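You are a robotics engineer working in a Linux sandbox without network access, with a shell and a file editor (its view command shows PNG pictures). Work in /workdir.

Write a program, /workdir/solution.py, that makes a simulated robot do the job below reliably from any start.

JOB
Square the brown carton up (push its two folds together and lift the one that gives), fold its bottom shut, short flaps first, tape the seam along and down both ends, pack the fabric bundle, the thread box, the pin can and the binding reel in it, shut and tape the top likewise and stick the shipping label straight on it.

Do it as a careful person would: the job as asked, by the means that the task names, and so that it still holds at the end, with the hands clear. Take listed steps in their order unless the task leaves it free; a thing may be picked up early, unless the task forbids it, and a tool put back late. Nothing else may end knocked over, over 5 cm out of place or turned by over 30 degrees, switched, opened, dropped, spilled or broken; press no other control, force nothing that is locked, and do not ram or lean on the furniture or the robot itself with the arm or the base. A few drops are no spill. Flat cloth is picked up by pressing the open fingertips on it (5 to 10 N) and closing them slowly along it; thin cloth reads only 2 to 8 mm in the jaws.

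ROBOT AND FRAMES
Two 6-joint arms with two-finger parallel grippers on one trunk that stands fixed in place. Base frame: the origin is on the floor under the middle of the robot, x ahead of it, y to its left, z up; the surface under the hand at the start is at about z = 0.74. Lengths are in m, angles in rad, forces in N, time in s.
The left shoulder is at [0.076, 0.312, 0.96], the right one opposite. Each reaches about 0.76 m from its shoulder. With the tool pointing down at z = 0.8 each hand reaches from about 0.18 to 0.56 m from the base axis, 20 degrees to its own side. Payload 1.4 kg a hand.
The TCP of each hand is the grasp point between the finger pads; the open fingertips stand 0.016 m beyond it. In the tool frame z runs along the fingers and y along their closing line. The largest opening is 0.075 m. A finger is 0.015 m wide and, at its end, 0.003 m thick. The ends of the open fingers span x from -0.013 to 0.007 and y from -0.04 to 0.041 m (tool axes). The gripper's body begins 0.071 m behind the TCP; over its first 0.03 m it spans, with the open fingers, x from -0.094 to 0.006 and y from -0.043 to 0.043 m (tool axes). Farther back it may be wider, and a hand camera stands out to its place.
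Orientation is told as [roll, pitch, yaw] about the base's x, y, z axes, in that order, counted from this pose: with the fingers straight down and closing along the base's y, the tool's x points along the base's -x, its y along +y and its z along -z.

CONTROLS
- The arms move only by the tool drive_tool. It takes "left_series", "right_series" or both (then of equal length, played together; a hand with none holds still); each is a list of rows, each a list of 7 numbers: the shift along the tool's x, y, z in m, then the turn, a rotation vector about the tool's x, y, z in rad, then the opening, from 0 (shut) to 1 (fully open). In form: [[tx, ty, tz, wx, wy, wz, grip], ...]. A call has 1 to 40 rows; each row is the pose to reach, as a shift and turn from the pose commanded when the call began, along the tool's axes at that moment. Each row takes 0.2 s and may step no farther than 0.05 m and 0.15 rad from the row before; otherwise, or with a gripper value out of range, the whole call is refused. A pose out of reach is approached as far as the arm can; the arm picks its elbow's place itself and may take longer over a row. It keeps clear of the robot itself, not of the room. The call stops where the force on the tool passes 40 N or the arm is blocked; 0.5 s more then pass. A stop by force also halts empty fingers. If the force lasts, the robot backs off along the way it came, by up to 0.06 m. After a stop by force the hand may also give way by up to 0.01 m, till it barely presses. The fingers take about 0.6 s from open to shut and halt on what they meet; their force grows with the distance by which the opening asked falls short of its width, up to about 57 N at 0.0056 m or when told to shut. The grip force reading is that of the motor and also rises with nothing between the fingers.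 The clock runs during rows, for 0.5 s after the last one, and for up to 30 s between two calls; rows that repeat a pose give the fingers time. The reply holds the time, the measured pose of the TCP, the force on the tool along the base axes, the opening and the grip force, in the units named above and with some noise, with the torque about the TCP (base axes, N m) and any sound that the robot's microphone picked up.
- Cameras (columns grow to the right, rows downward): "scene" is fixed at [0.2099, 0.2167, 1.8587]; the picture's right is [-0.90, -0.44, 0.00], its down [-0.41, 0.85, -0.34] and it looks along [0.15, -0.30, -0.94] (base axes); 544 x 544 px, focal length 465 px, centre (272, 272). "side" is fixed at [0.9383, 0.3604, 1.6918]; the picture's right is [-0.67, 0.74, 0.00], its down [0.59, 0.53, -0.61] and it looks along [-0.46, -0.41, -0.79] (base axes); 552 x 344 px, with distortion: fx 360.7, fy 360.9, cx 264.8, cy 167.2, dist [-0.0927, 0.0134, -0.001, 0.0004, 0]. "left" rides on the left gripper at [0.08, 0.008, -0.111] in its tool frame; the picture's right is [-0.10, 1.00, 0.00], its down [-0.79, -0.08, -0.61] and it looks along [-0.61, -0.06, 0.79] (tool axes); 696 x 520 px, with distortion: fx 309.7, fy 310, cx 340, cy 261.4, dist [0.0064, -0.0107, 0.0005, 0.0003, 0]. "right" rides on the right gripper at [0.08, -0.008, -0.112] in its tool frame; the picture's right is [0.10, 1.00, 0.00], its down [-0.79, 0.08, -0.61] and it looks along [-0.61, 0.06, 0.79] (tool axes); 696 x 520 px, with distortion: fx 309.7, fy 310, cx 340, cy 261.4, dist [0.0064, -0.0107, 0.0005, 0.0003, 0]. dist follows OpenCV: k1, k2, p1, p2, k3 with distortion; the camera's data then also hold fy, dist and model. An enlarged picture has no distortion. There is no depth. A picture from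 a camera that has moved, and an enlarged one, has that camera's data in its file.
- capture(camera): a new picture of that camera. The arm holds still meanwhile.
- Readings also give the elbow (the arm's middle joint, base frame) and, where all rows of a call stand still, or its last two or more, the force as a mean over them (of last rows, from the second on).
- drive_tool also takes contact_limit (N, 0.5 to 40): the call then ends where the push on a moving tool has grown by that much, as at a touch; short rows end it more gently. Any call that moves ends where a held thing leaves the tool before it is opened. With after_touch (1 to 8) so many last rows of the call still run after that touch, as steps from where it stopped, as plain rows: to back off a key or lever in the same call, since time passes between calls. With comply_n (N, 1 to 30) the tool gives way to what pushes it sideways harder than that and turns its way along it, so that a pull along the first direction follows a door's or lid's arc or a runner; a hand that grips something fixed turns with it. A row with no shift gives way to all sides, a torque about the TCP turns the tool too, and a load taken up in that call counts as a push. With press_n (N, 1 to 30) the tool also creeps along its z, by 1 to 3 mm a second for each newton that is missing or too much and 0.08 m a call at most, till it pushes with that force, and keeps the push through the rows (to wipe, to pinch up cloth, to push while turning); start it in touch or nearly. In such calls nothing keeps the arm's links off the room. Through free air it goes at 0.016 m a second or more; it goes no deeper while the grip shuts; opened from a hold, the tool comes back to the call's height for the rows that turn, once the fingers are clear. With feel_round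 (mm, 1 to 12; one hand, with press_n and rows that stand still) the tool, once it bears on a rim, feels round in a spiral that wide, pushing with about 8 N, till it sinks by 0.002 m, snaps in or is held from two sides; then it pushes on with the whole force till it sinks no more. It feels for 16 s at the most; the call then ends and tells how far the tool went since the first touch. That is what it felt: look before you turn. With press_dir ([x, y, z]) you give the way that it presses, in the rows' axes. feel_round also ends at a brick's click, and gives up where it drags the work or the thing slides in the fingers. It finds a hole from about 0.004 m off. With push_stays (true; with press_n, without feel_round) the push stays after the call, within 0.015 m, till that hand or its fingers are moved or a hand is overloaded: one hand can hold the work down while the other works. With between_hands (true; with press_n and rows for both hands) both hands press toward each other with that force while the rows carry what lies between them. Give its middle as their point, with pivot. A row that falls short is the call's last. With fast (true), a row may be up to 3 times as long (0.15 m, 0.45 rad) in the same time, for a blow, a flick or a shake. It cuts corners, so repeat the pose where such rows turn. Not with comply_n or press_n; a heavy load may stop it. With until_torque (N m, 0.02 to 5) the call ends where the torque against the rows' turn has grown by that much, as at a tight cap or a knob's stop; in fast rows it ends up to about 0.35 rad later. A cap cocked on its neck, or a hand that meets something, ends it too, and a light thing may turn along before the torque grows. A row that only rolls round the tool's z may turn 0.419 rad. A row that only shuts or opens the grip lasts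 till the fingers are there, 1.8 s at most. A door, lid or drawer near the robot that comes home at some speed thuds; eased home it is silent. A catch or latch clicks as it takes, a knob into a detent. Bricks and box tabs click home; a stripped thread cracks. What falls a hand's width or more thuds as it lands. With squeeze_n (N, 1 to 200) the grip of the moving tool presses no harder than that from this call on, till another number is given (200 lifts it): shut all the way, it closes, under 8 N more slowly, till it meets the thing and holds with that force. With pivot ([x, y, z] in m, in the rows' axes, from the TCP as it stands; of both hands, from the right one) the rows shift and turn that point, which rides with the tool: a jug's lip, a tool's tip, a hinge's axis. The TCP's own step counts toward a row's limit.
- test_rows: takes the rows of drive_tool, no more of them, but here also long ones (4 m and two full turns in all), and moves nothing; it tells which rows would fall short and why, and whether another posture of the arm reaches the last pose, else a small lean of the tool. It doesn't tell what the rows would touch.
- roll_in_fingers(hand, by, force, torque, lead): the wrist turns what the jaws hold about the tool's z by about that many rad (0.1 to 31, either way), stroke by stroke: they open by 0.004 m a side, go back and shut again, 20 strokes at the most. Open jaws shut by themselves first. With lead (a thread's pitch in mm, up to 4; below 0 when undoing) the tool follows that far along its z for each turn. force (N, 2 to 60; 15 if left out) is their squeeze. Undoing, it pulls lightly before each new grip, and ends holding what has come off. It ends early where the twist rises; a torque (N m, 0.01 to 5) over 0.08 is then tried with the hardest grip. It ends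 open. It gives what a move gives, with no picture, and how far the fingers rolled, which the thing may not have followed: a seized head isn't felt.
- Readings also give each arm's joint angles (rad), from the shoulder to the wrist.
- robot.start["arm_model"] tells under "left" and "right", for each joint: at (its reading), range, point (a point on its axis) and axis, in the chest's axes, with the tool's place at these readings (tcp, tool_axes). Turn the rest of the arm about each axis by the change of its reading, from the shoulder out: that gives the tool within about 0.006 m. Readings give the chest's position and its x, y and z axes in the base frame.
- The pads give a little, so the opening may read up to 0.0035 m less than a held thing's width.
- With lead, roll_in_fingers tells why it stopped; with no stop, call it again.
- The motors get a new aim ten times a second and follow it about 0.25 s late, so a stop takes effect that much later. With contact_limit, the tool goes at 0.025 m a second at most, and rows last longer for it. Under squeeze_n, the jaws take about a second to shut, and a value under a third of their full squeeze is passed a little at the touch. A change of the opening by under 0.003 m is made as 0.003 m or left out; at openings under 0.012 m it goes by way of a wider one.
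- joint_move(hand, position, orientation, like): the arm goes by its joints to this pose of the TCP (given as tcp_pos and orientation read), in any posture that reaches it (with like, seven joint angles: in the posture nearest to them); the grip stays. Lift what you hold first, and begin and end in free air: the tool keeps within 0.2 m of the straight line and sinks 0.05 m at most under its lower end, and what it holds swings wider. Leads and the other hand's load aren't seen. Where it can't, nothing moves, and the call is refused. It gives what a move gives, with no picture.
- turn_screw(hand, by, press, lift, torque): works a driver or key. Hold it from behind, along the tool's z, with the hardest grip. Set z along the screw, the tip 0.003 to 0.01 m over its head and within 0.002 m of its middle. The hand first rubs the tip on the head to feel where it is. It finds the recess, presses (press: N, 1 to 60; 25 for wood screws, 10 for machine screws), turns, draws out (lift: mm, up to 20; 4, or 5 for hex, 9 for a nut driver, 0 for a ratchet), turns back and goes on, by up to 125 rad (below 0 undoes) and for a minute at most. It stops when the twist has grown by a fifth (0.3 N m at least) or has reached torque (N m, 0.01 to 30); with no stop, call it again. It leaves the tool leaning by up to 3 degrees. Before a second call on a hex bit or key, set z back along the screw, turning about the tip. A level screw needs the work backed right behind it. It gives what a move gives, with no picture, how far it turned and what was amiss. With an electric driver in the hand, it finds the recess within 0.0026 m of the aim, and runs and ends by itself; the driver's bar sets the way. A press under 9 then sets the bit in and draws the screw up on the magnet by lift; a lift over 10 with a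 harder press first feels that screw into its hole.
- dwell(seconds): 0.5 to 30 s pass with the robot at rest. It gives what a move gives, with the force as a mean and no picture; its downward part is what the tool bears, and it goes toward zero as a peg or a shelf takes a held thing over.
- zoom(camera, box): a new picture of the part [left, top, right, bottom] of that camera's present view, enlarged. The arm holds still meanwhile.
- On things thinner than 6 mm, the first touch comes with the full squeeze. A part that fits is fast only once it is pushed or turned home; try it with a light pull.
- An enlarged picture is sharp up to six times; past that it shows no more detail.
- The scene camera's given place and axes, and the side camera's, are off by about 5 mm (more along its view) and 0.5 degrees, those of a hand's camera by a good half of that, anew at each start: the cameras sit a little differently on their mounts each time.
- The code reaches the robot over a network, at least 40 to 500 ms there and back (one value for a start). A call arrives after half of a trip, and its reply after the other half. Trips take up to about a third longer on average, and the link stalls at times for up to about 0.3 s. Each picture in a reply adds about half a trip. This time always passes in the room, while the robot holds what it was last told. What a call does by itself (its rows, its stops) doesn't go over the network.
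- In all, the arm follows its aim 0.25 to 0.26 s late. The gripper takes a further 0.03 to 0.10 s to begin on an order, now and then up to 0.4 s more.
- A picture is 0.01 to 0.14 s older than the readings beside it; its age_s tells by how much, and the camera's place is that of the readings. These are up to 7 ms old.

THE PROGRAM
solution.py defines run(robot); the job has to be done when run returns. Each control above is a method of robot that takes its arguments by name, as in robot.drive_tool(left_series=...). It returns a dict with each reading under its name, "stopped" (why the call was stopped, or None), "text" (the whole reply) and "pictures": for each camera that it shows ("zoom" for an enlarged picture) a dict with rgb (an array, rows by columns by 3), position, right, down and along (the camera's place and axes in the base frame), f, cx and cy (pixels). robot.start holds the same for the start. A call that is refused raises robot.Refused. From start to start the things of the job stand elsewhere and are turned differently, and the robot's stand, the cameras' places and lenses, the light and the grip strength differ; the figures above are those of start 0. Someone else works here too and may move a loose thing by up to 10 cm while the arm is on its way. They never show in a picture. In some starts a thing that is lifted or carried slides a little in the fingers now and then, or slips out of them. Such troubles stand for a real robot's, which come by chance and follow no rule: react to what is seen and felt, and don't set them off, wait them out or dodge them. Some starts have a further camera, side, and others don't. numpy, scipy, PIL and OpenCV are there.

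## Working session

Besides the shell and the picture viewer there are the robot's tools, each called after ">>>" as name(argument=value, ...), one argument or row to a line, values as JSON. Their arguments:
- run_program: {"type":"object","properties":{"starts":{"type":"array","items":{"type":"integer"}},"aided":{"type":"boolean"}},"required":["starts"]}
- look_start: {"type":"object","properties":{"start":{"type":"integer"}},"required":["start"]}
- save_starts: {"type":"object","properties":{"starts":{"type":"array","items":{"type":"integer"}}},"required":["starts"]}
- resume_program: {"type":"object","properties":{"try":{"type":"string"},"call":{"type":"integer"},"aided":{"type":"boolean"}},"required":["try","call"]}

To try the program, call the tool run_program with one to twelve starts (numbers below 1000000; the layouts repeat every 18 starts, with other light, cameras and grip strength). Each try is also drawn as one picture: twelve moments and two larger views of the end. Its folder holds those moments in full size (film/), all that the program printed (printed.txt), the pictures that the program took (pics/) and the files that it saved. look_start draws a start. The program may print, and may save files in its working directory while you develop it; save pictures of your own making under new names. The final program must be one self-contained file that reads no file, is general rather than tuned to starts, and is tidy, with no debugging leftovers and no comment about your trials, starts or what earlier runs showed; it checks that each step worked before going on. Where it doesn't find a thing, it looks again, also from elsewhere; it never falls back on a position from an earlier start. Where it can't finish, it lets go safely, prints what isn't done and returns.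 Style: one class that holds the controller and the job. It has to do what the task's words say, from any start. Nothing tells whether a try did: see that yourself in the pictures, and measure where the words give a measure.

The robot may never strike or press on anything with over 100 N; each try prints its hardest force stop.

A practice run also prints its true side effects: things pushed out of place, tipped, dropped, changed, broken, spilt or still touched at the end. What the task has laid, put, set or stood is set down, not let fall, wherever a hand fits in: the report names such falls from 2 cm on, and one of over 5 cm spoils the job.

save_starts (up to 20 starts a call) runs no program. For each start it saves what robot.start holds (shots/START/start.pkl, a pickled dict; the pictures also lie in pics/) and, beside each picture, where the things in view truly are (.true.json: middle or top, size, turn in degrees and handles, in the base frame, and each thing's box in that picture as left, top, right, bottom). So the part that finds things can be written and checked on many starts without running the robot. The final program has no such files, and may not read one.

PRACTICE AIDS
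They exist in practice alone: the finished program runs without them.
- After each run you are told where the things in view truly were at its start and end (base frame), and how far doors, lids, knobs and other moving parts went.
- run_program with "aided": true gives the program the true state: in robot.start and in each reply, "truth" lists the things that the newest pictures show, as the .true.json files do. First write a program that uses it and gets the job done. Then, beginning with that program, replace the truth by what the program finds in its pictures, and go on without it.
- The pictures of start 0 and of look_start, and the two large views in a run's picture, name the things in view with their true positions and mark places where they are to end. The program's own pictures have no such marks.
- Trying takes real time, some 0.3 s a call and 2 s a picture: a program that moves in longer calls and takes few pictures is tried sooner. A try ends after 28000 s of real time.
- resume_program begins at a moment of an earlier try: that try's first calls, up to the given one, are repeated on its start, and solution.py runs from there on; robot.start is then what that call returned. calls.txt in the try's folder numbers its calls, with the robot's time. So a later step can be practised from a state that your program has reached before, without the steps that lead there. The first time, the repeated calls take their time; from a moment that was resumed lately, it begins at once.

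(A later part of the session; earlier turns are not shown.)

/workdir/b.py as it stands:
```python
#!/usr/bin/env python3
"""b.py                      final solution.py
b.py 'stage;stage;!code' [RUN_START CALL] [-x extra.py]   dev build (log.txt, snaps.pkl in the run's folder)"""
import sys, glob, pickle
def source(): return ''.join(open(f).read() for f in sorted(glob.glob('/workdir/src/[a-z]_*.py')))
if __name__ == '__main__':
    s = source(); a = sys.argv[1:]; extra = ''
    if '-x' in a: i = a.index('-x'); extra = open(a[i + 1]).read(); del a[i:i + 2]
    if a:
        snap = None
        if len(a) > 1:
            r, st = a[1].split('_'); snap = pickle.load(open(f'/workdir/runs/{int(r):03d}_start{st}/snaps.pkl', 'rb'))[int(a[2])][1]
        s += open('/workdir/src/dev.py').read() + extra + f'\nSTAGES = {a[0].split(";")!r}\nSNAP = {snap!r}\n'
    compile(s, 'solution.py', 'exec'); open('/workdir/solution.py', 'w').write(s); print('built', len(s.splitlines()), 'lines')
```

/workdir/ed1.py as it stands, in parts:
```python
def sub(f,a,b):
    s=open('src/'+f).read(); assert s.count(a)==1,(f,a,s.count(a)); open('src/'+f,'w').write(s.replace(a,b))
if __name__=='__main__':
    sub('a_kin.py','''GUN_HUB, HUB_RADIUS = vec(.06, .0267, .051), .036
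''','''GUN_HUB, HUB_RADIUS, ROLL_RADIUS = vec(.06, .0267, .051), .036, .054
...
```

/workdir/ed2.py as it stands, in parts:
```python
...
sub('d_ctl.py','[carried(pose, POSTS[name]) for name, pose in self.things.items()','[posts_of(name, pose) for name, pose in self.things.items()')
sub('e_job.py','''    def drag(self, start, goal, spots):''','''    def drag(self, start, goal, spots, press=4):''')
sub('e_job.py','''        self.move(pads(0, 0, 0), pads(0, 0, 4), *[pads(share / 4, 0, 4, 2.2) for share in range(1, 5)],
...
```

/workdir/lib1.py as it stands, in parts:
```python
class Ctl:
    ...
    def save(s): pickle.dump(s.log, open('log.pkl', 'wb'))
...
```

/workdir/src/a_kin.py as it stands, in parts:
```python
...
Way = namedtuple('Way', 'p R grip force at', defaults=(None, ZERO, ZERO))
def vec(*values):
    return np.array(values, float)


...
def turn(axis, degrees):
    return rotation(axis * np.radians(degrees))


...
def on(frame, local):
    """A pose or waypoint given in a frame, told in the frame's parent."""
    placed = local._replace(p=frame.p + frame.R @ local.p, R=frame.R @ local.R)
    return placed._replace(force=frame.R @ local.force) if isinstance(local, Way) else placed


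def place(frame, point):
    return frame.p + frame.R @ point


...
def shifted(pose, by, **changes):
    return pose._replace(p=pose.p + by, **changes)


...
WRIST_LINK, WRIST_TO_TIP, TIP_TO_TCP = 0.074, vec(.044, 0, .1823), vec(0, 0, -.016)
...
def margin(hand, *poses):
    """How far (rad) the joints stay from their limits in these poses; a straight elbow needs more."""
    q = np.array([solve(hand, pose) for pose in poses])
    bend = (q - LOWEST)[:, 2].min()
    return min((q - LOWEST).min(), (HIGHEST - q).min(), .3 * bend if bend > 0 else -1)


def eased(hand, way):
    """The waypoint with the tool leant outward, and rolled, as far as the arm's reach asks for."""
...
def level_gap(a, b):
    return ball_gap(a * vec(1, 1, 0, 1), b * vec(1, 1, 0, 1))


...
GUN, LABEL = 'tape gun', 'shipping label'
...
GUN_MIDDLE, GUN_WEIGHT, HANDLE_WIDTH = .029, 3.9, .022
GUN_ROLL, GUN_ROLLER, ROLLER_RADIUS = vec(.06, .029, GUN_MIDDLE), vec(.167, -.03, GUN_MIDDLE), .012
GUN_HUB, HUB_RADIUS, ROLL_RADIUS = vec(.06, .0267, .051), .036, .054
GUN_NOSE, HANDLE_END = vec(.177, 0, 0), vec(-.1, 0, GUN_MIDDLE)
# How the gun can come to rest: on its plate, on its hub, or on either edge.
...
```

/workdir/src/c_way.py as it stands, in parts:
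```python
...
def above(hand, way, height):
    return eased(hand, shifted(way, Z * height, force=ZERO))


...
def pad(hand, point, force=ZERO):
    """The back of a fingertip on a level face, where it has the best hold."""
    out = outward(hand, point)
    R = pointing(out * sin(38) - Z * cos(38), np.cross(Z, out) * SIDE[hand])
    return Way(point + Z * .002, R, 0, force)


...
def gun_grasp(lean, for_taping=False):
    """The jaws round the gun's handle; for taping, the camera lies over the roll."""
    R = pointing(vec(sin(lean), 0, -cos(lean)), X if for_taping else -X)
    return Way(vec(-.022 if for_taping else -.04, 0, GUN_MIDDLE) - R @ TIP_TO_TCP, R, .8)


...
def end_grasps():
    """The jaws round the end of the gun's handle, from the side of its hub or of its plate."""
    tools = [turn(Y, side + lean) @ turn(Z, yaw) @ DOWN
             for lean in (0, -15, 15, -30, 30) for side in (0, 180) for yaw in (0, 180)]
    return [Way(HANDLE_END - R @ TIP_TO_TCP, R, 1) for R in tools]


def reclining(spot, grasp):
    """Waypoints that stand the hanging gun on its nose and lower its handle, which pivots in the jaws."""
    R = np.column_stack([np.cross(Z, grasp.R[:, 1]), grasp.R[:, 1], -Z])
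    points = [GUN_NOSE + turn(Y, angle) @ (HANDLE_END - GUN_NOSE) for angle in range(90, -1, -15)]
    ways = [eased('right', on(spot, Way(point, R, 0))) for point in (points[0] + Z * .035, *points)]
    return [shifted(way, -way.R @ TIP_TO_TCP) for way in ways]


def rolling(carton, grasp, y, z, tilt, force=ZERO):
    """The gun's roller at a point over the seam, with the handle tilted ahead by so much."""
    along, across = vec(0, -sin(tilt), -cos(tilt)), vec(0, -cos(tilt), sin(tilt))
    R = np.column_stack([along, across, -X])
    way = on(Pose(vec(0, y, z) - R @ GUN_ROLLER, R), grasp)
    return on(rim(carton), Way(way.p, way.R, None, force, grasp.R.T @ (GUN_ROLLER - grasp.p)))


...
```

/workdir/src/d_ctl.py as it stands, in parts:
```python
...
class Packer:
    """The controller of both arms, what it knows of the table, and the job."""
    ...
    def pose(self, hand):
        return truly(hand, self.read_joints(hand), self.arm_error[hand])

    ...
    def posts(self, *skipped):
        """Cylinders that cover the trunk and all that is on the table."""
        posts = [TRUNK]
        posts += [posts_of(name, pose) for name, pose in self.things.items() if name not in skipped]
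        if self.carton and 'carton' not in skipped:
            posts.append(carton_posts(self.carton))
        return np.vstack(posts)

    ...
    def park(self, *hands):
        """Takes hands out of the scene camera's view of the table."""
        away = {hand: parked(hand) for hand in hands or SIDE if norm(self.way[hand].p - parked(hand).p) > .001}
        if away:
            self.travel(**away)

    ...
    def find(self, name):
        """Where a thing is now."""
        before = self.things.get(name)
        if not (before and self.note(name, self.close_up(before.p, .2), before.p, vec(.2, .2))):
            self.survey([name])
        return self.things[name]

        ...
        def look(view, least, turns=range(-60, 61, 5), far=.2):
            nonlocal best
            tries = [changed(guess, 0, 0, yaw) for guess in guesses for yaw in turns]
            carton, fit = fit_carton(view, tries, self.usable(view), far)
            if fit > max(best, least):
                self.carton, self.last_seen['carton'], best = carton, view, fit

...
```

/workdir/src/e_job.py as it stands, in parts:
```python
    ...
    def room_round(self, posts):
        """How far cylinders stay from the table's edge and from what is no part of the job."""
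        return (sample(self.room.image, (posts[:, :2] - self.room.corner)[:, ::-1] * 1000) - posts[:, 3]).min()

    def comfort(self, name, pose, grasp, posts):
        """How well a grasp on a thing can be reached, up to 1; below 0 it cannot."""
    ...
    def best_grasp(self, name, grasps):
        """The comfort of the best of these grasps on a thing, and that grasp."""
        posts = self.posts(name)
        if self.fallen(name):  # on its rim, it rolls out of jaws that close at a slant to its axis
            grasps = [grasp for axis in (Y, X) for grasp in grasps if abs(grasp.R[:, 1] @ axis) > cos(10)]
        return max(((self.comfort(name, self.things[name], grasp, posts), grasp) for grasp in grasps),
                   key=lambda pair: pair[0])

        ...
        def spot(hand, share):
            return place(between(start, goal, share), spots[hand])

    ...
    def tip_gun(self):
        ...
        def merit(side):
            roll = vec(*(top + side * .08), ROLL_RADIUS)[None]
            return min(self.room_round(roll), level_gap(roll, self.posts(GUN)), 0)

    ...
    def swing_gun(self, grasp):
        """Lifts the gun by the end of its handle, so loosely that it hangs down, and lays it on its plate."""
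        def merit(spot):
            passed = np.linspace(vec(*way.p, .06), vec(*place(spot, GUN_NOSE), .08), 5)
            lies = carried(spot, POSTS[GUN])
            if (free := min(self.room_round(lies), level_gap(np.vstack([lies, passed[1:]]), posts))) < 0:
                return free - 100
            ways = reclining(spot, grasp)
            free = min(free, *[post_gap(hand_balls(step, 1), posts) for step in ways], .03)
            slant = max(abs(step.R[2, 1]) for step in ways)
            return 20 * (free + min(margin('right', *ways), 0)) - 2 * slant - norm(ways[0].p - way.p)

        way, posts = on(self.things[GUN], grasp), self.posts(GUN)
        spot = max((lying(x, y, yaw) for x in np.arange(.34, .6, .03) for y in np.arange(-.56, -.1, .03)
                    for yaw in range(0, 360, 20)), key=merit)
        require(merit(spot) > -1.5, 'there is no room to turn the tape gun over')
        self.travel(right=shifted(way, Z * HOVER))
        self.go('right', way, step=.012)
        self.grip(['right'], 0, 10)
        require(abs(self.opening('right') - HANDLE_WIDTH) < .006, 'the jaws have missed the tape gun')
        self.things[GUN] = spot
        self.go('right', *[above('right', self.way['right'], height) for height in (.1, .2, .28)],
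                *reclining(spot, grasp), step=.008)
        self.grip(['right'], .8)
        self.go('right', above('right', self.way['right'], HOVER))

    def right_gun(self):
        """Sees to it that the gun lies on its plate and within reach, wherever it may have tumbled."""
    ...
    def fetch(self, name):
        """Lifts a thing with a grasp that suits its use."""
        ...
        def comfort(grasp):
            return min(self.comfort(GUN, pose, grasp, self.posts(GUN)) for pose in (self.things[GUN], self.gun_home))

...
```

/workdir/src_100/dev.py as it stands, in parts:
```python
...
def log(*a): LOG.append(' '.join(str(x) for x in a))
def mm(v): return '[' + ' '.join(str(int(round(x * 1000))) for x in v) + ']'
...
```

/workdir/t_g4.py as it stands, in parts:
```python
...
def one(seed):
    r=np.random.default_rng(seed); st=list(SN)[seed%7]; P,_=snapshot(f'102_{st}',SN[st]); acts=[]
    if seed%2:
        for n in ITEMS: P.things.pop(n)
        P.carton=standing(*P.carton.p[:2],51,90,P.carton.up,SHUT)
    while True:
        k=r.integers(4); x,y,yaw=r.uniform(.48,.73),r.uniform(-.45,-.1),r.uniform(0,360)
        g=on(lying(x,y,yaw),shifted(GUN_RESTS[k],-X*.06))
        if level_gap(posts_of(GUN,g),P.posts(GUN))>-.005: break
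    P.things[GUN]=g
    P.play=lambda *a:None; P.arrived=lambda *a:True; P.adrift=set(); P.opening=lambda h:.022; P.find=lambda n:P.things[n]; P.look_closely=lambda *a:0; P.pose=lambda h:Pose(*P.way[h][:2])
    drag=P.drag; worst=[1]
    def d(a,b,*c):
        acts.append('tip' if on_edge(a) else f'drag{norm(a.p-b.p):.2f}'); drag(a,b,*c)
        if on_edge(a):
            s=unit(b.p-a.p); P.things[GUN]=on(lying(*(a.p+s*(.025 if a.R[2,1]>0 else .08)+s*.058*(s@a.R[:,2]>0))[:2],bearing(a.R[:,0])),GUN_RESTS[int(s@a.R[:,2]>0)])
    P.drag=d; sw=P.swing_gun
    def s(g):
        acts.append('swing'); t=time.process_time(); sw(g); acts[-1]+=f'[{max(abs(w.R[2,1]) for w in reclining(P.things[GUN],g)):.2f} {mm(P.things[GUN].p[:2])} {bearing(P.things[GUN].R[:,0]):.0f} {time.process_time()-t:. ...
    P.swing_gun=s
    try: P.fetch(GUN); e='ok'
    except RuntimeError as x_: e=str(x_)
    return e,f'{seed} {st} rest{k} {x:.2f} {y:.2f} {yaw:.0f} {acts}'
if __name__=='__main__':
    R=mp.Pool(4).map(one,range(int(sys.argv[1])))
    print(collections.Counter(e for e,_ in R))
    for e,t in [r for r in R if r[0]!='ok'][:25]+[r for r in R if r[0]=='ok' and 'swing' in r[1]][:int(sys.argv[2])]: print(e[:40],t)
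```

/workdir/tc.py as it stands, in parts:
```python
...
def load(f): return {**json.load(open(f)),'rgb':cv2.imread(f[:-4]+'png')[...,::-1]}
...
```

```bash
cd /workdir && kill -- -$(cat /tmp/bash_jobs.1000/f69d20de25e8/pid); export OMP_NUM_THREADS=1 && python3 - <<'E'
s=open('t_g4.py').read()
s=s[:s.index("if __name__")]+'''if __name__=='__main__':
    for seed in eval(sys.argv[1]):
        t0=time.time(); e,t=one(seed); print(e[:44],t,f'{time.time()-t0:.0f}s',flush=True)
'''
s=s.replace("P.fetch(GUN); e=","(P.fetch(GUN) if len(sys.argv)>2 else P.right_gun()); e=")
open('t_g4.py','w').write(s)
E
timeout 400 python3 t_g4.py 'range(40)'
```

```text
ok 0 216 rest3 0.55 -0.44 6 ['tip'] 0s
the tape gun does not come to lie on its pla 1 265 rest1 0.72 -0.40 342 ['swing[0.00 [520 -470] 160 14s]', 'swing[0.00 [520 -470] 160 14s]', 'swing[0.00 [520 -470] 160 14s]', 'swing[0.00 [520 -470] 160 13s]', 'swing[0.00 [520 -470] 160 13s]', 'swing[0.00 [520 -470] 160 14s]'] 82s
ok 2 266 rest1 0.63 -0.20 68 ['swing[0.13 [490 -200] 0 1s]'] 2s
ok 3 268 rest3 0.54 -0.17 210 ['tip', 'drag0.16', 'swing[0.01 [460 -290] 0 14s]'] 15s
the tape gun does not come to lie on its pla 4 269 rest2 0.61 -0.11 29 ['tip', 'swing[0.06 [490 -560] 140 3s]', 'swing[0.02 [400 -560] 140 3s]', 'swing[0.02 [400 -560] 140 3s]', 'swing[0.02 [400 -560] 140 3s]', 'swing[0.02 [400 -560] 140 3s]'] 18s
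ok 5 270 rest2 0.68 -0.27 103 ['tip', 'drag0.10'] 1s
ok 6 274 rest1 0.57 -0.32 135 ['drag0.07', 'swing[0.03 [400 -560] -40 10s]'] 11s
ok 7 216 rest3 0.70 -0.18 81 ['tip', 'swing[0.01 [430 -290] 0 12s]'] 13s
ok 8 265 rest2 0.73 -0.34 284 ['tip', 'drag0.07', 'swing[0.22 [370 -530] 60 10s]'] 11s
the tape gun does not come to lie on its pla 9 266 rest2 0.49 -0.30 175 ['tip', 'swing[0.01 [550 -470] 160 11s]', 'drag0.04', 'swing[0.01 [550 -470] 160 11s]', 'drag0.04', 'swing[0.01 [550 -470] 160 11s]'] 35s
ok 10 268 rest3 0.61 -0.40 248 ['tip'] 0s
ok 11 269 rest0 0.60 -0.24 10 [] 0s
a pose is out of reach of the right hand 12 270 rest2 0.72 -0.38 65 ['tip'] 0s
the tape gun does not come to lie on its pla 13 274 rest3 0.69 -0.17 94 ['tip', 'swing[0.01 [550 -470] 160 14s]', 'drag0.04', 'swing[0.01 [550 -470] 160 14s]', 'drag0.04', 'swing[0.01 [550 -470] 160 14s]'] 44s
ok 14 216 rest3 0.64 -0.26 274 ['tip', 'drag0.25'] 1s
the tape gun does not come to lie on its pla 15 265 rest3 0.68 -0.33 16 ['tip', 'swing[0.01 [550 -290] 180 13s]', 'swing[0.01 [550 -290] 180 13s]', 'swing[0.01 [550 -290] 180 13s]', 'swing[0.01 [550 -290] 180 13s]', 'swing[0.01 [550 -290] 180 13s]'] 67s
a pose is out of reach of the right hand 16 266 rest3 0.65 -0.40 249 ['tip'] 0s
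the tape gun does not come to lie on its pla 17 268 rest3 0.53 -0.31 154 ['tip', 'drag0.13', 'swing[0.00 [520 -470] 160 14s]', 'swing[0.00 [520 -470] 160 14s]', 'swing[0.00 [520 -470] 160 14s]', 'swing[0.00 [520 -470] 160 14s]'] 57s
ok 18 269 rest1 0.72 -0.25 232 ['drag0.22', 'drag0.04', 'swing[0.06 [460 -350] 0 3s]'] 4s
ok 19 270 rest2 0.71 -0.35 22 ['tip'] 0s
the tape gun does not come to lie on its pla 20 274 rest3 0.60 -0.41 188 ['tip', 'drag0.16', 'swing[0.08 [520 -560] 160 9s]', 'drag0.04', 'swing[0.06 [490 -530] 160 9s]', 'swing[0.06 [490 -530] 160 9s]'] 29s
```

```bash
cd /workdir && export OMP_NUM_THREADS=1 && python3 - <<'E'
from ed1 import sub
sub('e_job.py','''            if (free := min(self.room_round(lies), level_gap(np.vstack([lies, passed[1:]]), posts))) < 0:
                return free - 100
''','''            free = min(self.room_round(lies), level_gap(np.vstack([lies, passed[1:]]), posts))
            if free < 0 or self.comfort(GUN, spot, gun_grasp(15), posts) < .5:
                return -np.inf
''')
sub('e_job.py','for x in np.arange(.34, .6, .03) for y in np.arange(-.56, -.1, .03)','for x in np.arange(.34, .6, .03) for y in np.arange(-.6, -.1, .04)')
sub('e_job.py','''            return min(self.room_round(roll), level_gap(roll, self.posts(GUN)), 0)''','''            reach = margin('right', pad('right', top + side * .1))
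            return min(self.room_round(roll), level_gap(roll, self.posts(GUN)), reach, 0)''')
E
timeout 560 python3 t_g4.py 'range(70)'
```

```text
ok 0 216 rest3 0.55 -0.44 6 ['tip'] 0s
ok 1 265 rest1 0.72 -0.40 342 ['swing[0.18 [340 -480] 60 6s]'] 6s
ok 2 266 rest1 0.63 -0.20 68 ['swing[0.37 [520 -280] 40 1s]'] 1s
ok 3 268 rest3 0.54 -0.17 210 ['tip', 'drag0.16', 'swing[0.03 [460 -320] 0 7s]'] 8s
ok 4 269 rest2 0.61 -0.11 29 ['tip', 'swing[0.18 [340 -480] 60 2s]'] 2s
ok 5 270 rest2 0.68 -0.27 103 ['tip', 'drag0.10'] 1s
ok 6 274 rest1 0.57 -0.32 135 ['drag0.07', 'swing[0.04 [460 -480] -20 6s]'] 6s
ok 7 216 rest3 0.70 -0.18 81 ['tip', 'swing[0.01 [430 -440] -20 7s]'] 7s
ok 8 265 rest2 0.73 -0.34 284 ['tip', 'drag0.07', 'swing[0.23 [370 -560] 60 6s]'] 6s
ok 9 266 rest2 0.49 -0.30 175 ['tip', 'swing[0.28 [430 -480] 60 5s]'] 5s
ok 10 268 rest3 0.61 -0.40 248 ['tip'] 0s
ok 11 269 rest0 0.60 -0.24 10 [] 0s
a pose is out of reach of the right hand 12 270 rest2 0.72 -0.38 65 ['tip'] 0s
ok 13 274 rest3 0.69 -0.17 94 ['tip', 'swing[0.20 [400 -440] 80 6s]'] 7s
ok 14 216 rest3 0.64 -0.26 274 ['tip', 'drag0.25'] 1s
ok 15 265 rest3 0.68 -0.33 16 ['tip', 'swing[0.18 [340 -440] 60 6s]'] 7s
ok 16 266 rest3 0.65 -0.40 249 ['tip', 'swing[0.40 [520 -320] 40 2s]'] 2s
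ok 17 268 rest3 0.53 -0.31 154 ['tip', 'drag0.13', 'swing[0.21 [370 -480] 60 6s]'] 7s
ok 18 269 rest1 0.72 -0.25 232 ['drag0.22', 'drag0.04', 'swing[0.08 [460 -360] 0 2s]'] 2s
ok 19 270 rest2 0.71 -0.35 22 ['tip'] 0s
ok 20 274 rest3 0.60 -0.41 188 ['tip', 'drag0.16', 'swing[0.20 [430 -400] -120 5s]'] 6s
ok 21 216 rest1 0.63 -0.20 32 ['swing[0.18 [340 -480] 60 6s]'] 6s
ok 22 265 rest3 0.53 -0.42 235 ['tip', 'swing[0.24 [430 -480] 80 6s]'] 6s
ok 23 266 rest0 0.64 -0.40 41 [] 0s
ok 24 268 rest1 0.58 -0.25 182 ['drag0.22', 'swing[0.04 [460 -480] -20 6s]'] 6s
ok 25 269 rest2 0.48 -0.37 132 ['tip', 'swing[0.18 [340 -320] -80 6s]'] 6s
ok 26 270 rest3 0.54 -0.43 257 ['tip'] 0s
ok 27 274 rest0 0.56 -0.41 116 ['drag0.07', 'swing[0.18 [400 -360] -100 6s]'] 7s
ok 28 216 rest2 0.70 -0.18 12 ['tip'] 0s
ok 29 265 rest3 0.61 -0.27 95 ['tip', 'drag0.13'] 1s
there is no room to turn the tape gun over 30 266 rest0 0.68 -0.15 118 ['drag0.13', 'drag0.04', 'swing'] 2s
ok 31 268 rest2 0.50 -0.21 170 ['tip', 'swing[0.20 [400 -440] 80 6s]'] 6s
ok 32 269 rest3 0.62 -0.32 116 ['tip', 'swing[0.00 [370 -560] -40 2s]'] 3s
ok 33 270 rest1 0.63 -0.32 272 ['drag0.07', 'swing[0.18 [340 -320] -80 6s]'] 7s
ok 34 274 rest0 0.70 -0.37 234 ['drag0.19'] 0s
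ok 35 216 rest1 0.50 -0.45 163 ['drag0.04', 'swing[0.01 [430 -440] -20 7s]'] 7s
ok 36 265 rest0 0.65 -0.27 193 ['drag0.19', 'swing[0.23 [370 -560] 60 6s]'] 6s
ok 37 266 rest0 0.65 -0.43 253 ['drag0.10'] 1s
ok 38 268 rest0 0.54 -0.20 228 ['drag0.07', 'swing[0.25 [400 -520] 60 5s]'] 6s
ok 39 269 rest3 0.61 -0.40 110 ['tip', 'swing[0.00 [370 -560] -40 7s]'] 7s
ok 40 270 rest2 0.65 -0.12 21 ['tip', 'drag0.13'] 1s
ok 41 274 rest2 0.67 -0.41 298 ['tip', 'swing[0.20 [400 -440] 80 6s]'] 7s
ok 42 216 rest0 0.59 -0.15 251 ['drag0.16', 'swing[0.03 [490 -320] 0 6s]'] 6s
ok 43 265 rest2 0.49 -0.44 302 ['tip'] 0s
ok 44 266 rest0 0.65 -0.23 344 [] 0s
ok 45 268 rest3 0.58 -0.22 226 ['tip', 'drag0.10', 'swing[0.25 [400 -520] 60 6s]'] 7s
ok 46 269 rest2 0.50 -0.35 224 ['tip', 'drag0.04', 'swing[0.08 [460 -360] 0 2s]'] 3s
ok 47 270 rest0 0.67 -0.29 37 [] 0s
ok 48 274 rest0 0.63 -0.27 250 ['drag0.13'] 0s
ok 49 216 rest0 0.63 -0.31 225 ['drag0.16', 'swing[0.18 [340 -480] 60 6s]'] 6s
ok 50 265 rest3 0.69 -0.26 350 ['tip'] 0s
ok 51 266 rest1 0.56 -0.36 80 ['swing[0.25 [430 -400] -100 5s]'] 5s
ok 52 268 rest3 0.62 -0.27 2 ['tip'] 0s
ok 53 269 rest3 0.66 -0.33 336 ['tip'] 0s
ok 54 270 rest1 0.61 -0.42 208 ['drag0.13', 'swing[0.08 [460 -360] 0 6s]'] 7s
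ok 55 274 rest3 0.70 -0.37 83 ['tip', 'swing[0.18 [400 -360] -100 6s]'] 7s
ok 56 216 rest2 0.62 -0.37 218 ['tip', 'drag0.13', 'swing[0.03 [490 -320] 0 5s]'] 6s
ok 57 265 rest2 0.58 -0.40 155 ['tip', 'drag0.10', 'swing[0.19 [340 -520] 60 6s]'] 7s
ok 58 266 rest2 0.70 -0.36 75 ['tip', 'drag0.04', 'drag0.10', 'drag0.28'] 1s
ok 59 268 rest3 0.69 -0.41 136 ['tip', 'drag0.16', 'swing[0.01 [430 -440] -20 7s]'] 8s
ok 60 269 rest1 0.70 -0.26 349 ['swing[0.18 [340 -480] 60 2s]'] 2s
ok 61 270 rest1 0.67 -0.22 255 ['drag0.22', 'swing[0.18 [340 -480] 60 6s]'] 7s
ok 62 274 rest1 0.67 -0.18 104 ['drag0.16', 'swing[0.20 [430 -400] -120 5s]'] 6s
ok 63 216 rest1 0.73 -0.38 182 ['drag0.28', 'swing[0.01 [430 -440] -20 7s]'] 7s
ok 64 265 rest2 0.61 -0.43 115 ['tip', 'drag0.10', 'swing[0.20 [430 -400] -120 6s]'] 6s
ok 65 266 rest0 0.61 -0.32 82 ['drag0.10'] 1s
ok 66 268 rest3 0.65 -0.42 225 ['tip', 'drag0.10', 'swing[0.25 [400 -520] 60 5s]'] 6s
ok 67 269 rest3 0.51 -0.27 107 ['tip', 'swing[0.01 [430 -440] -20 7s]'] 7s
ok 68 270 rest1 0.69 -0.21 225 ['drag0.28', 'swing[0.08 [460 -360] 0 6s]'] 7s
ok 69 274 rest0 0.61 -0.15 265 ['drag0.16'] 0s
```

```bash
cd /workdir && export OMP_NUM_THREADS=1 && cat > x8.py <<'E'
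def gun_truth():
    t = TRUTH.get('red tape gun'); return t and f"gun {mm(t['centre'])} y{t['yaw']} t{t['tilt']} z{mm(t['foot_top_z'])}"
_go = Packer.go; FILM = [True]
def go(self, hand, *ways, **k):
    if FILM[0] and traceback.extract_stack()[-2].name == 'swing_gun' and len(ways) > 5:
        for part in (ways[:2], ways[2:4], ways[4:5], ways[5:7], ways[7:9], ways[9:]):
            _go(self, hand, *part, **k); look(self, 'side', self.pose('right').p * vec(1, 1, 0) + Z * .88, .22); log('   ', gun_truth())
    else: _go(self, hand, *ways, **k)
Packer.go = go
def upturn(self):
    global reclining
    keep = reclining; reclining = lambda spot, grasp: keep(spot, grasp._replace(R=grasp.R @ turn(Z, 180)))
    self.find(GUN); self.swing_gun(self.best_grasp(GUN, end_grasps())[1]); reclining = keep; self.park()
E
python3 b.py "!upturn(self);right_gun" 102_270 204 -x x8.py
```

```text
built 2295 lines
```

>>> resume_program(
  try="102_start270",
  call=204,
  aided=true,
)

```text
start 270: the program ran to its end; ended at 465 s after 52 calls; force stops 0; side effects: none; picture: runs/103_start270/film.png
truly, at the start (base frame, m): brown carton middle [0.461, 0.054, 0.742], turned -98.0 degrees; fabric bundle middle [0.379, 0.241, 0.756], turned -48.0 degrees; brown carton inside top [0.424, 0.059, 0.821], turned -98.0 degrees; thread box middle [0.493, 0.341, 0.755], turned -98.0 degrees; pin can middle [0.317, -0.277, 0.753], turned -61.0 degrees; binding reel middle [0.306, -0.437, 0.757], turned 66.0 degrees; shipping label middle [0.575, 0.243, 0.815], turned -98.0 degrees; brown carton back bottom flap middle [0.358, -0.09, 0.751], turned to 0.0 degrees (shut 90.0, open 0.0); brown carton back wall middle [0.441, -0.1, 0.751], turned to 178.0 degrees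 (shut 90.0, open 0.0); brown carton front bottom flap middle [0.378, 0.065, 0.742], turned to 0.0 degrees (shut 90.0, open 0.0); brown carton left bottom flap middle [0.385, 0.088, 0.748], turned to 0.0 degrees (shut 90.0, open 0.0); brown carton left wall middle [0.464, 0.078, 0.748], turned to 2.0 degrees (shut 90.0, open 0.0); brown carton back top flap middle [0.523, -0.111, 0.751], turned to 0.0 degrees (shut 90.0, open 0.0); brown carton front top flap middle [0.544, 0.043, 0.742], turned to 0.0 degrees (shut 90.0, open 0.0); brown carton left top flap middle [0.543, 0.067, 0.748], turned to 0.0 degrees (shut 90.0, open 0.0)
truly, at the end (base frame, m): brown carton middle [0.409, -0.111, 0.862], turned -40.0 degrees; fabric bundle middle [0.407, 0.436, 0.756], turned 90.0 degrees; brown carton inside top [0.46, -0.049, 0.9], turned -40.0 degrees; thread box middle [0.493, 0.341, 0.755], turned -98.0 degrees; pin can middle [0.317, -0.277, 0.753], turned -61.0 degrees; binding reel middle [0.306, -0.437, 0.757], turned 66.0 degrees; shipping label middle [0.575, 0.243, 0.815], turned -98.0 degrees; red tape gun middle [0.401, -0.608, 0.769], turned -41.0 degrees
truly, parts that move: brown carton back bottom flap turns from 90 (shut) to 0 (open) degrees: 0 at the start, -7.1 to 90.3 on the way, 46.2 at the end; brown carton back wall turns from 90 (shut) to 0 (open) degrees: 178 at the start, 45 to 178 on the way, 92.5 at the end; brown carton front bottom flap turns from 90 (shut) to 0 (open) degrees: 0 at the start, -3.2 to 90.3 on the way, 47.1 at the end; brown carton left bottom flap turns from 90 (shut) to 0 (open) degrees: 0 at the start, -0.2 to 144.9 on the way, 88.7 at the end; brown carton left wall turns from 90 (shut) to 0 (open) degrees: 2 at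 the start, 2 to 135 on the way, 87.5 at the end; brown carton back top flap turns from 90 (shut) to 0 (open) degrees: 0 at the start, -0.1 to 1.8 on the way, 0.8 at the end; brown carton front top flap turns from 90 (shut) to 0 (open) degrees: 0 at the start, -3.9 to 2.4 on the way, 0.6 at the end; brown carton left top flap turns from 90 (shut) to 0 (open) degrees: 0 at the start, -1.2 to 0.1 on the way, -1.2 at the end
```

```bash
cd /workdir && export OMP_NUM_THREADS=1; sed 's/C\[.*bb[0-9]* //' runs/103_start270/log.txt | cut -c1-150; cat > t_m.py <<'E'
import sys,glob,json,numpy as np,cv2
from PIL import Image
d=sorted(glob.glob('runs/'+sys.argv[1]+'*'))[0]; s=json.load(open(sorted(glob.glob(d+'/pics/*_side.json'))[0]))['position']
T=[cv2.resize(np.array(Image.open(f[:-4]+'png').convert('RGB')),(400,250),interpolation=cv2.INTER_AREA) for f in sorted(glob.glob(d+'/pics/*_zoom.json')) if json.load(open(f))['position']==s]
T+=[T[0]*0]*(-len(T)%4)
Image.fromarray(np.vstack([np.hstack(T[i:i+4]) for i in range(0,len(T),4)])).save('v/m.png')
E
python3 t_m.py 103
```

```text
== !upturn(self) @205
206   SEEN tape gun [429 -457] y-80 true [423 -459 769] y-82.0 t0
207 travel  r[386 -331 801] e[-3 1 -2] r0 o74.9 
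208 swing_gun  r[387 -331 753] e[-2 1 0] r0 o74.9 
209 grip  r[386 -331 751] e[-3 2 -2] r1 o22.4 
210 swing_gun  r[384 -333 945] e[-5 -1 -8] r2 o22.0 
    gun [418 -426 865] y-83.0 t47 z[731 999]
213 swing_gun  r[496 -383 1019] e[-12 -1 -17] r4 o22.0 
    gun [524 -417 903] y-50.0 t87 z[739 1066]
216 swing_gun  r[507 -380 1015] e[1 2 13] r2 o22.4 
    gun [535 -418 901] y-50.0 t87 z[737 1065]
219 swing_gun  r[454 -504 1011] e[20 2 33] r8 o22.0 
    gun [496 -536 902] y-30.0 t90 z[737 1066]
222 swing_gun  r[370 -596 883] e[-6 6 -4] r2 o22.0 
    gun [437 -524 830] y60.0 t152 z[730 931]
225 swing_gun  r[346 -639 760] e[-4 8 7] r2 o22.0 
    gun [422 -551 768] y60.0 t176 z[727 808]
228 grip  r[348 -638 762] e[-2 8 9] r2 o60.0 
229 swing_gun  r[348 -645 803] e[-2 1 0] r1 o60.0 
230 travel  r[172 -544 989] e[-2 1 -1] r1 o60.0 
== right_gun @230
231   SEEN tape gun [422 -538] y59 true [418 -549 767] y60.0 t174
232 travel  r[340 -641 806] e[0 0 3] r0 o74.9 
233 swing_gun  r[339 -640 755] e[-2 1 2] r0 o74.9 
234 grip  r[336 -636 749] e[-4 4 -4] r1 o22.0 
235 swing_gun  r[336 -637 941] e[-4 3 -12] r3 o22.0 
    gun [398 -580 864] y58.0 t134 z[733 995]
238 swing_gun  r[524 -734 1005] e[-13 8 -38] r7 o22.0 
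    gun [548 -741 887] y-50.0 t75 z[729 1045]
241 swing_gun  r[532 -739 1004] e[-5 2 -3] r2 o22.0 
    gun [553 -744 887] y-52.0 t77 z[729 1046]
244 swing_gun  r[424 -649 974] e[1 -4 -6] r1 o22.0 
    gun [482 -679 875] y-43.0 t55 z[731 1020]
247 swing_gun  r[334 -577 883] e[1 -8 -4] r1 o22.0 
    gun [428 -634 830] y-41.0 t26 z[736 924]
250 swing_gun  r[297 -543 762] e[4 -8 9] r2 o22.0 
    gun [403 -610 772] y-41.0 t5 z[730 815]
253 grip  r[292 -536 751] e[-2 -1 -2] r0 o60.0 
254 swing_gun  r[292 -536 803] e[-1 0 0] r0 o60.0 
255 travel  r[173 -544 991] e[-1 1 1] r0 o60.0 
256   SEEN tape gun [410 -603] y-40 true [401 -608 769] y-41.0 t0
== end @256
```

View /workdir/v/m.png

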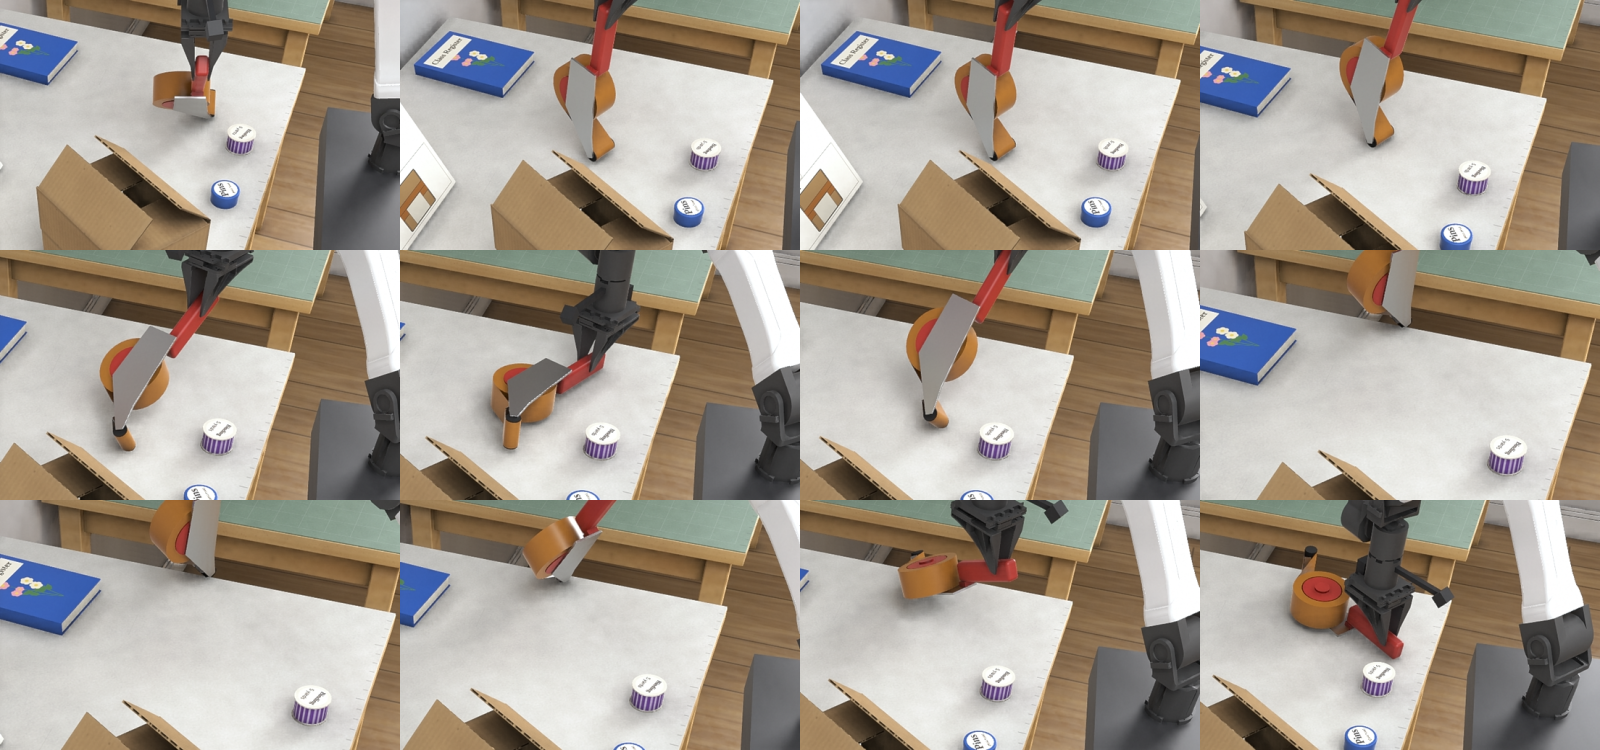

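```bash
cd /workdir && export OMP_NUM_THREADS=1 && python3 - <<'E'
from ed1 import sub
s=open('src/c_way.py').read(); a=s.index('def reclining'); b=s.index('def rolling')
open('src/c_way.py','w').write(s[:a]+'''def reclining(spot, grasp):
    """Waypoints that tilt the hanging gun on to its nose, and then lower its handle as it pivots in the jaws."""
    def raised(angle, lean, weight):
        R = turn(Y, -lean) @ np.column_stack([np.cross(Z, grasp.R[:, 1]), grasp.R[:, 1], -Z])
        return on(spot, Way(GUN_NOSE + turn(Y, angle) @ (HANDLE_END - GUN_NOSE), R, 0, Z * weight))

    tilted = raised(65, 0, GUN_WEIGHT)
    hanging = eased('right', shifted(tilted, Z * .05))
    ways = [hanging, tilted._replace(R=turn(spot.R[:, 1], -25) @ hanging.R)]
    ways += [eased('right', raised(angle, 15, angle / 40)) for angle in (55, 42, 28, 14, 0)]
    return [shifted(way, -way.R @ TIP_TO_TCP) for way in ways]


'''+s[b:])
sub('a_kin.py','vec(.177, 0, 0), vec(-.1, 0, GUN_MIDDLE)','vec(.179, 0, 0), vec(-.09, 0, GUN_MIDDLE)')
sub('e_job.py','''        self.go('right', *[above('right', self.way['right'], height) for height in (.1, .2, .28)],
                *reclining(spot, grasp), step=.008)
''','''        ways = reclining(spot, grasp)
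        self.go('right', *[above('right', way, .3 * share)._replace(grip=0, force=Z * GUN_WEIGHT * share)
                           for share in (.4, .7, 1)], step=.008)
        self.go('right', ways[0], step=.015, by_joints=True, squeeze_n=200)
        self.go('right', ways[1], step=.008)
        self.go('right', *ways[2:], step=.008, squeeze_n=10)
''')
sub('e_job.py','vec(*place(spot, GUN_NOSE), .08), 5)','vec(*place(spot, GUN_ROLL), .08), 5)')
s=open('x8.py').read()
s=s.replace(" and len(ways) > 5:"," and k.get('step', 1) in (.008, .015):").replace("(ways[:2], ways[2:4], ways[4:5], ways[5:7], ways[7:9], ways[9:])","[w for w in (ways[:2], ways[2:]) if w]")
open('x8.py','w').write(s)
E
python3 b.py "!upturn(self);right_gun" 102_270 204 -x x8.py
```

```text
built 2304 lines
```

>>> resume_program(
  try="102_start270",
  call=204,
  aided=true,
)

```text
start 270: the program ran to its end; ended at 456 s after 52 calls; force stops 0; side effects: none; picture: runs/104_start270/film.png
truly, at the start (base frame, m): brown carton middle [0.461, 0.054, 0.742], turned -98.0 degrees; fabric bundle middle [0.379, 0.241, 0.756], turned -48.0 degrees; brown carton inside top [0.424, 0.059, 0.821], turned -98.0 degrees; thread box middle [0.493, 0.341, 0.755], turned -98.0 degrees; pin can middle [0.317, -0.277, 0.753], turned -61.0 degrees; binding reel middle [0.306, -0.437, 0.757], turned 66.0 degrees; shipping label middle [0.575, 0.243, 0.815], turned -98.0 degrees; brown carton back bottom flap middle [0.358, -0.09, 0.751], turned to 0.0 degrees (shut 90.0, open 0.0); brown carton back wall middle [0.441, -0.1, 0.751], turned to 178.0 degrees (shut 90.0, open 0.0); brown carton front bottom flap middle [0.378, 0.065, 0.742], turned to 0.0 degrees (shut 90.0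, open 0.0); brown carton left bottom flap middle [0.385, 0.088, 0.748], turned to 0.0 degrees (shut 90.0, open 0.0); brown carton left wall middle [0.464, 0.078, 0.748], turned to 2.0 degrees (shut 90.0, open 0.0); brown carton back top flap middle [0.523, -0.111, 0.751], turned to 0.0 degrees (shut 90.0, open 0.0); brown carton front top flap middle [0.544, 0.043, 0.742], turned to 0.0 degrees (shut 90.0, open 0.0); brown carton left top flap middle [0.543, 0.067, 0.748], turned to 0.0 degrees (shut 90.0, open 0.0)
truly, at the end (base frame, m): brown carton middle [0.409, -0.111, 0.862], turned -40.0 degrees; fabric bundle middle [0.407, 0.436, 0.756], turned 90.0 degrees; brown carton inside top [0.46, -0.049, 0.9], turned -40.0 degrees; thread box middle [0.493, 0.341, 0.755], turned -98.0 degrees; pin can middle [0.317, -0.277, 0.753], turned -61.0 degrees; binding reel middle [0.306, -0.437, 0.757], turned 66.0 degrees; shipping label middle [0.575, 0.243, 0.815], turned -98.0 degrees; red tape gun middle [0.461, -0.611, 0.769], turned -42.0 degrees
truly, parts that move: brown carton back bottom flap turns from 90 (shut) to 0 (open) degrees: 0 at the start, 0 to 46.2 on the way, 46.2 at the end; brown carton back wall turns from 90 (shut) to 0 (open) degrees: 178 at the start, 92.5 to 178 on the way, 92.5 at the end; brown carton front bottom flap turns from 90 (shut) to 0 (open) degrees: 0 at the start, 0 to 47.1 on the way, 47.1 at the end; brown carton left bottom flap turns from 90 (shut) to 0 (open) degrees: 0 at the start, 0 to 88.7 on the way, 88.7 at the end; brown carton left wall turns from 90 (shut) to 0 (open) degrees: 2 at the start, 2 to 87.5 on the way, 87.5 at the end; brown carton back top flap turns from 90 (shut) to 0 (open) degrees: 0 at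 the start, 0 to 0.8 on the way, 0.8 at the end; brown carton front top flap turns from 90 (shut) to 0 (open) degrees: 0 at the start, 0 to 0.6 on the way, 0.6 at the end; brown carton left top flap turns from 90 (shut) to 0 (open) degrees: 0 at the start, -1.2 to 0 on the way, -1.2 at the end
```

```bash
cd /workdir && export OMP_NUM_THREADS=1; sed 's/C\[.*bb[0-9]* //' runs/104_start270/log.txt | cut -c1-150; python3 t_m.py 104
```

```text
== !upturn(self) @205
206   SEEN tape gun [429 -457] y-80 true [423 -459 769] y-82.0 t0
207 travel  r[387 -340 800] e[-4 2 -3] r0 o74.9 
208 swing_gun  r[388 -341 753] e[-2 2 0] r0 o74.9 
209 grip  r[387 -341 751] e[-4 1 -2] r1 o22.4 
210 swing_gun  r[387 -341 960] e[-3 1 -3] r1 o22.0 
    gun [419 -415 876] y-83.0 t56 z[732 1020]
213 swing_gun  r[386 -340 1050] e[-5 2 -3] r2 o22.0 
    gun [429 -364 948] y-36.0 t81 z[784 1112]
216 swing_gun  r[538 -317 1028] e[-2 4 -2] r1 o21.7 
    gun [571 -349 922] y-28.0 t91 z[759 1086]
219 swing_gun  r[546 -313 991] e[2 2 8] r1 o21.7 
    gun [606 -306 892] y31.0 t117 z[733 1052]
222 swing_gun  r[489 -392 925] e[-2 5 -1] r2 o22.0 
    gun [550 -330 851] y61.0 t141 z[729 972]
225 swing_gun  r[443 -467 760] e[-4 7 7] r2 o22.0 
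    gun [521 -377 768] y60.0 t176 z[727 809]
228 grip  r[444 -466 761] e[-3 8 7] r2 o60.0 
229 swing_gun  r[447 -473 804] e[0 2 1] r1 o60.0 
230 travel  r[172 -544 989] e[-2 1 -1] r1 o60.0 
== right_gun @230
231   SEEN tape gun [517 -361] y59 true [519 -376 767] y60.0 t176
232 travel  r[439 -454 804] e[-1 0 1] r0 o73.0 
233 swing_gun  r[440 -454 754] e[0 1 1] r0 o73.0 
234 grip  r[437 -454 750] e[-3 1 -3] r1 o22.0 
235 swing_gun  r[436 -454 957] e[-5 1 -6] r2 o22.0 
    gun [485 -415 875] y60.0 t126 z[731 1018]
238 swing_gun  r[436 -456 1048] e[-4 -1 -5] r2 o22.0 
    gun [483 -458 954] y21.0 t105 z[789 1119]
241 swing_gun  r[503 -666 1030] e[-6 0 -4] r2 o21.7 
    gun [555 -687 935] y-40.0 t62 z[786 1085]
244 swing_gun  r[505 -666 971] e[-7 2 -20] r4 o21.7 
    gun [579 -708 900] y-40.0 t40 z[779 1022]
247 swing_gun  r[431 -604 936] e[-1 -3 10] r2 o22.0 
    gun [500 -646 864] y-42.0 t45 z[734 994]
250 swing_gun  r[366 -550 762] e[2 -5 8] r1 o22.0 
    gun [461 -612 770] y-42.0 t1 z[737 803]
253 grip  r[363 -548 756] e[-1 -3 3] r1 o60.0 
254 swing_gun  r[364 -545 802] e[-1 0 -1] r0 o60.0 
255 travel  r[174 -544 989] e[0 1 -1] r0 o60.0 
256   SEEN tape gun [469 -604] y-41 true [461 -611 769] y-42.0 t0
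== end @256
```

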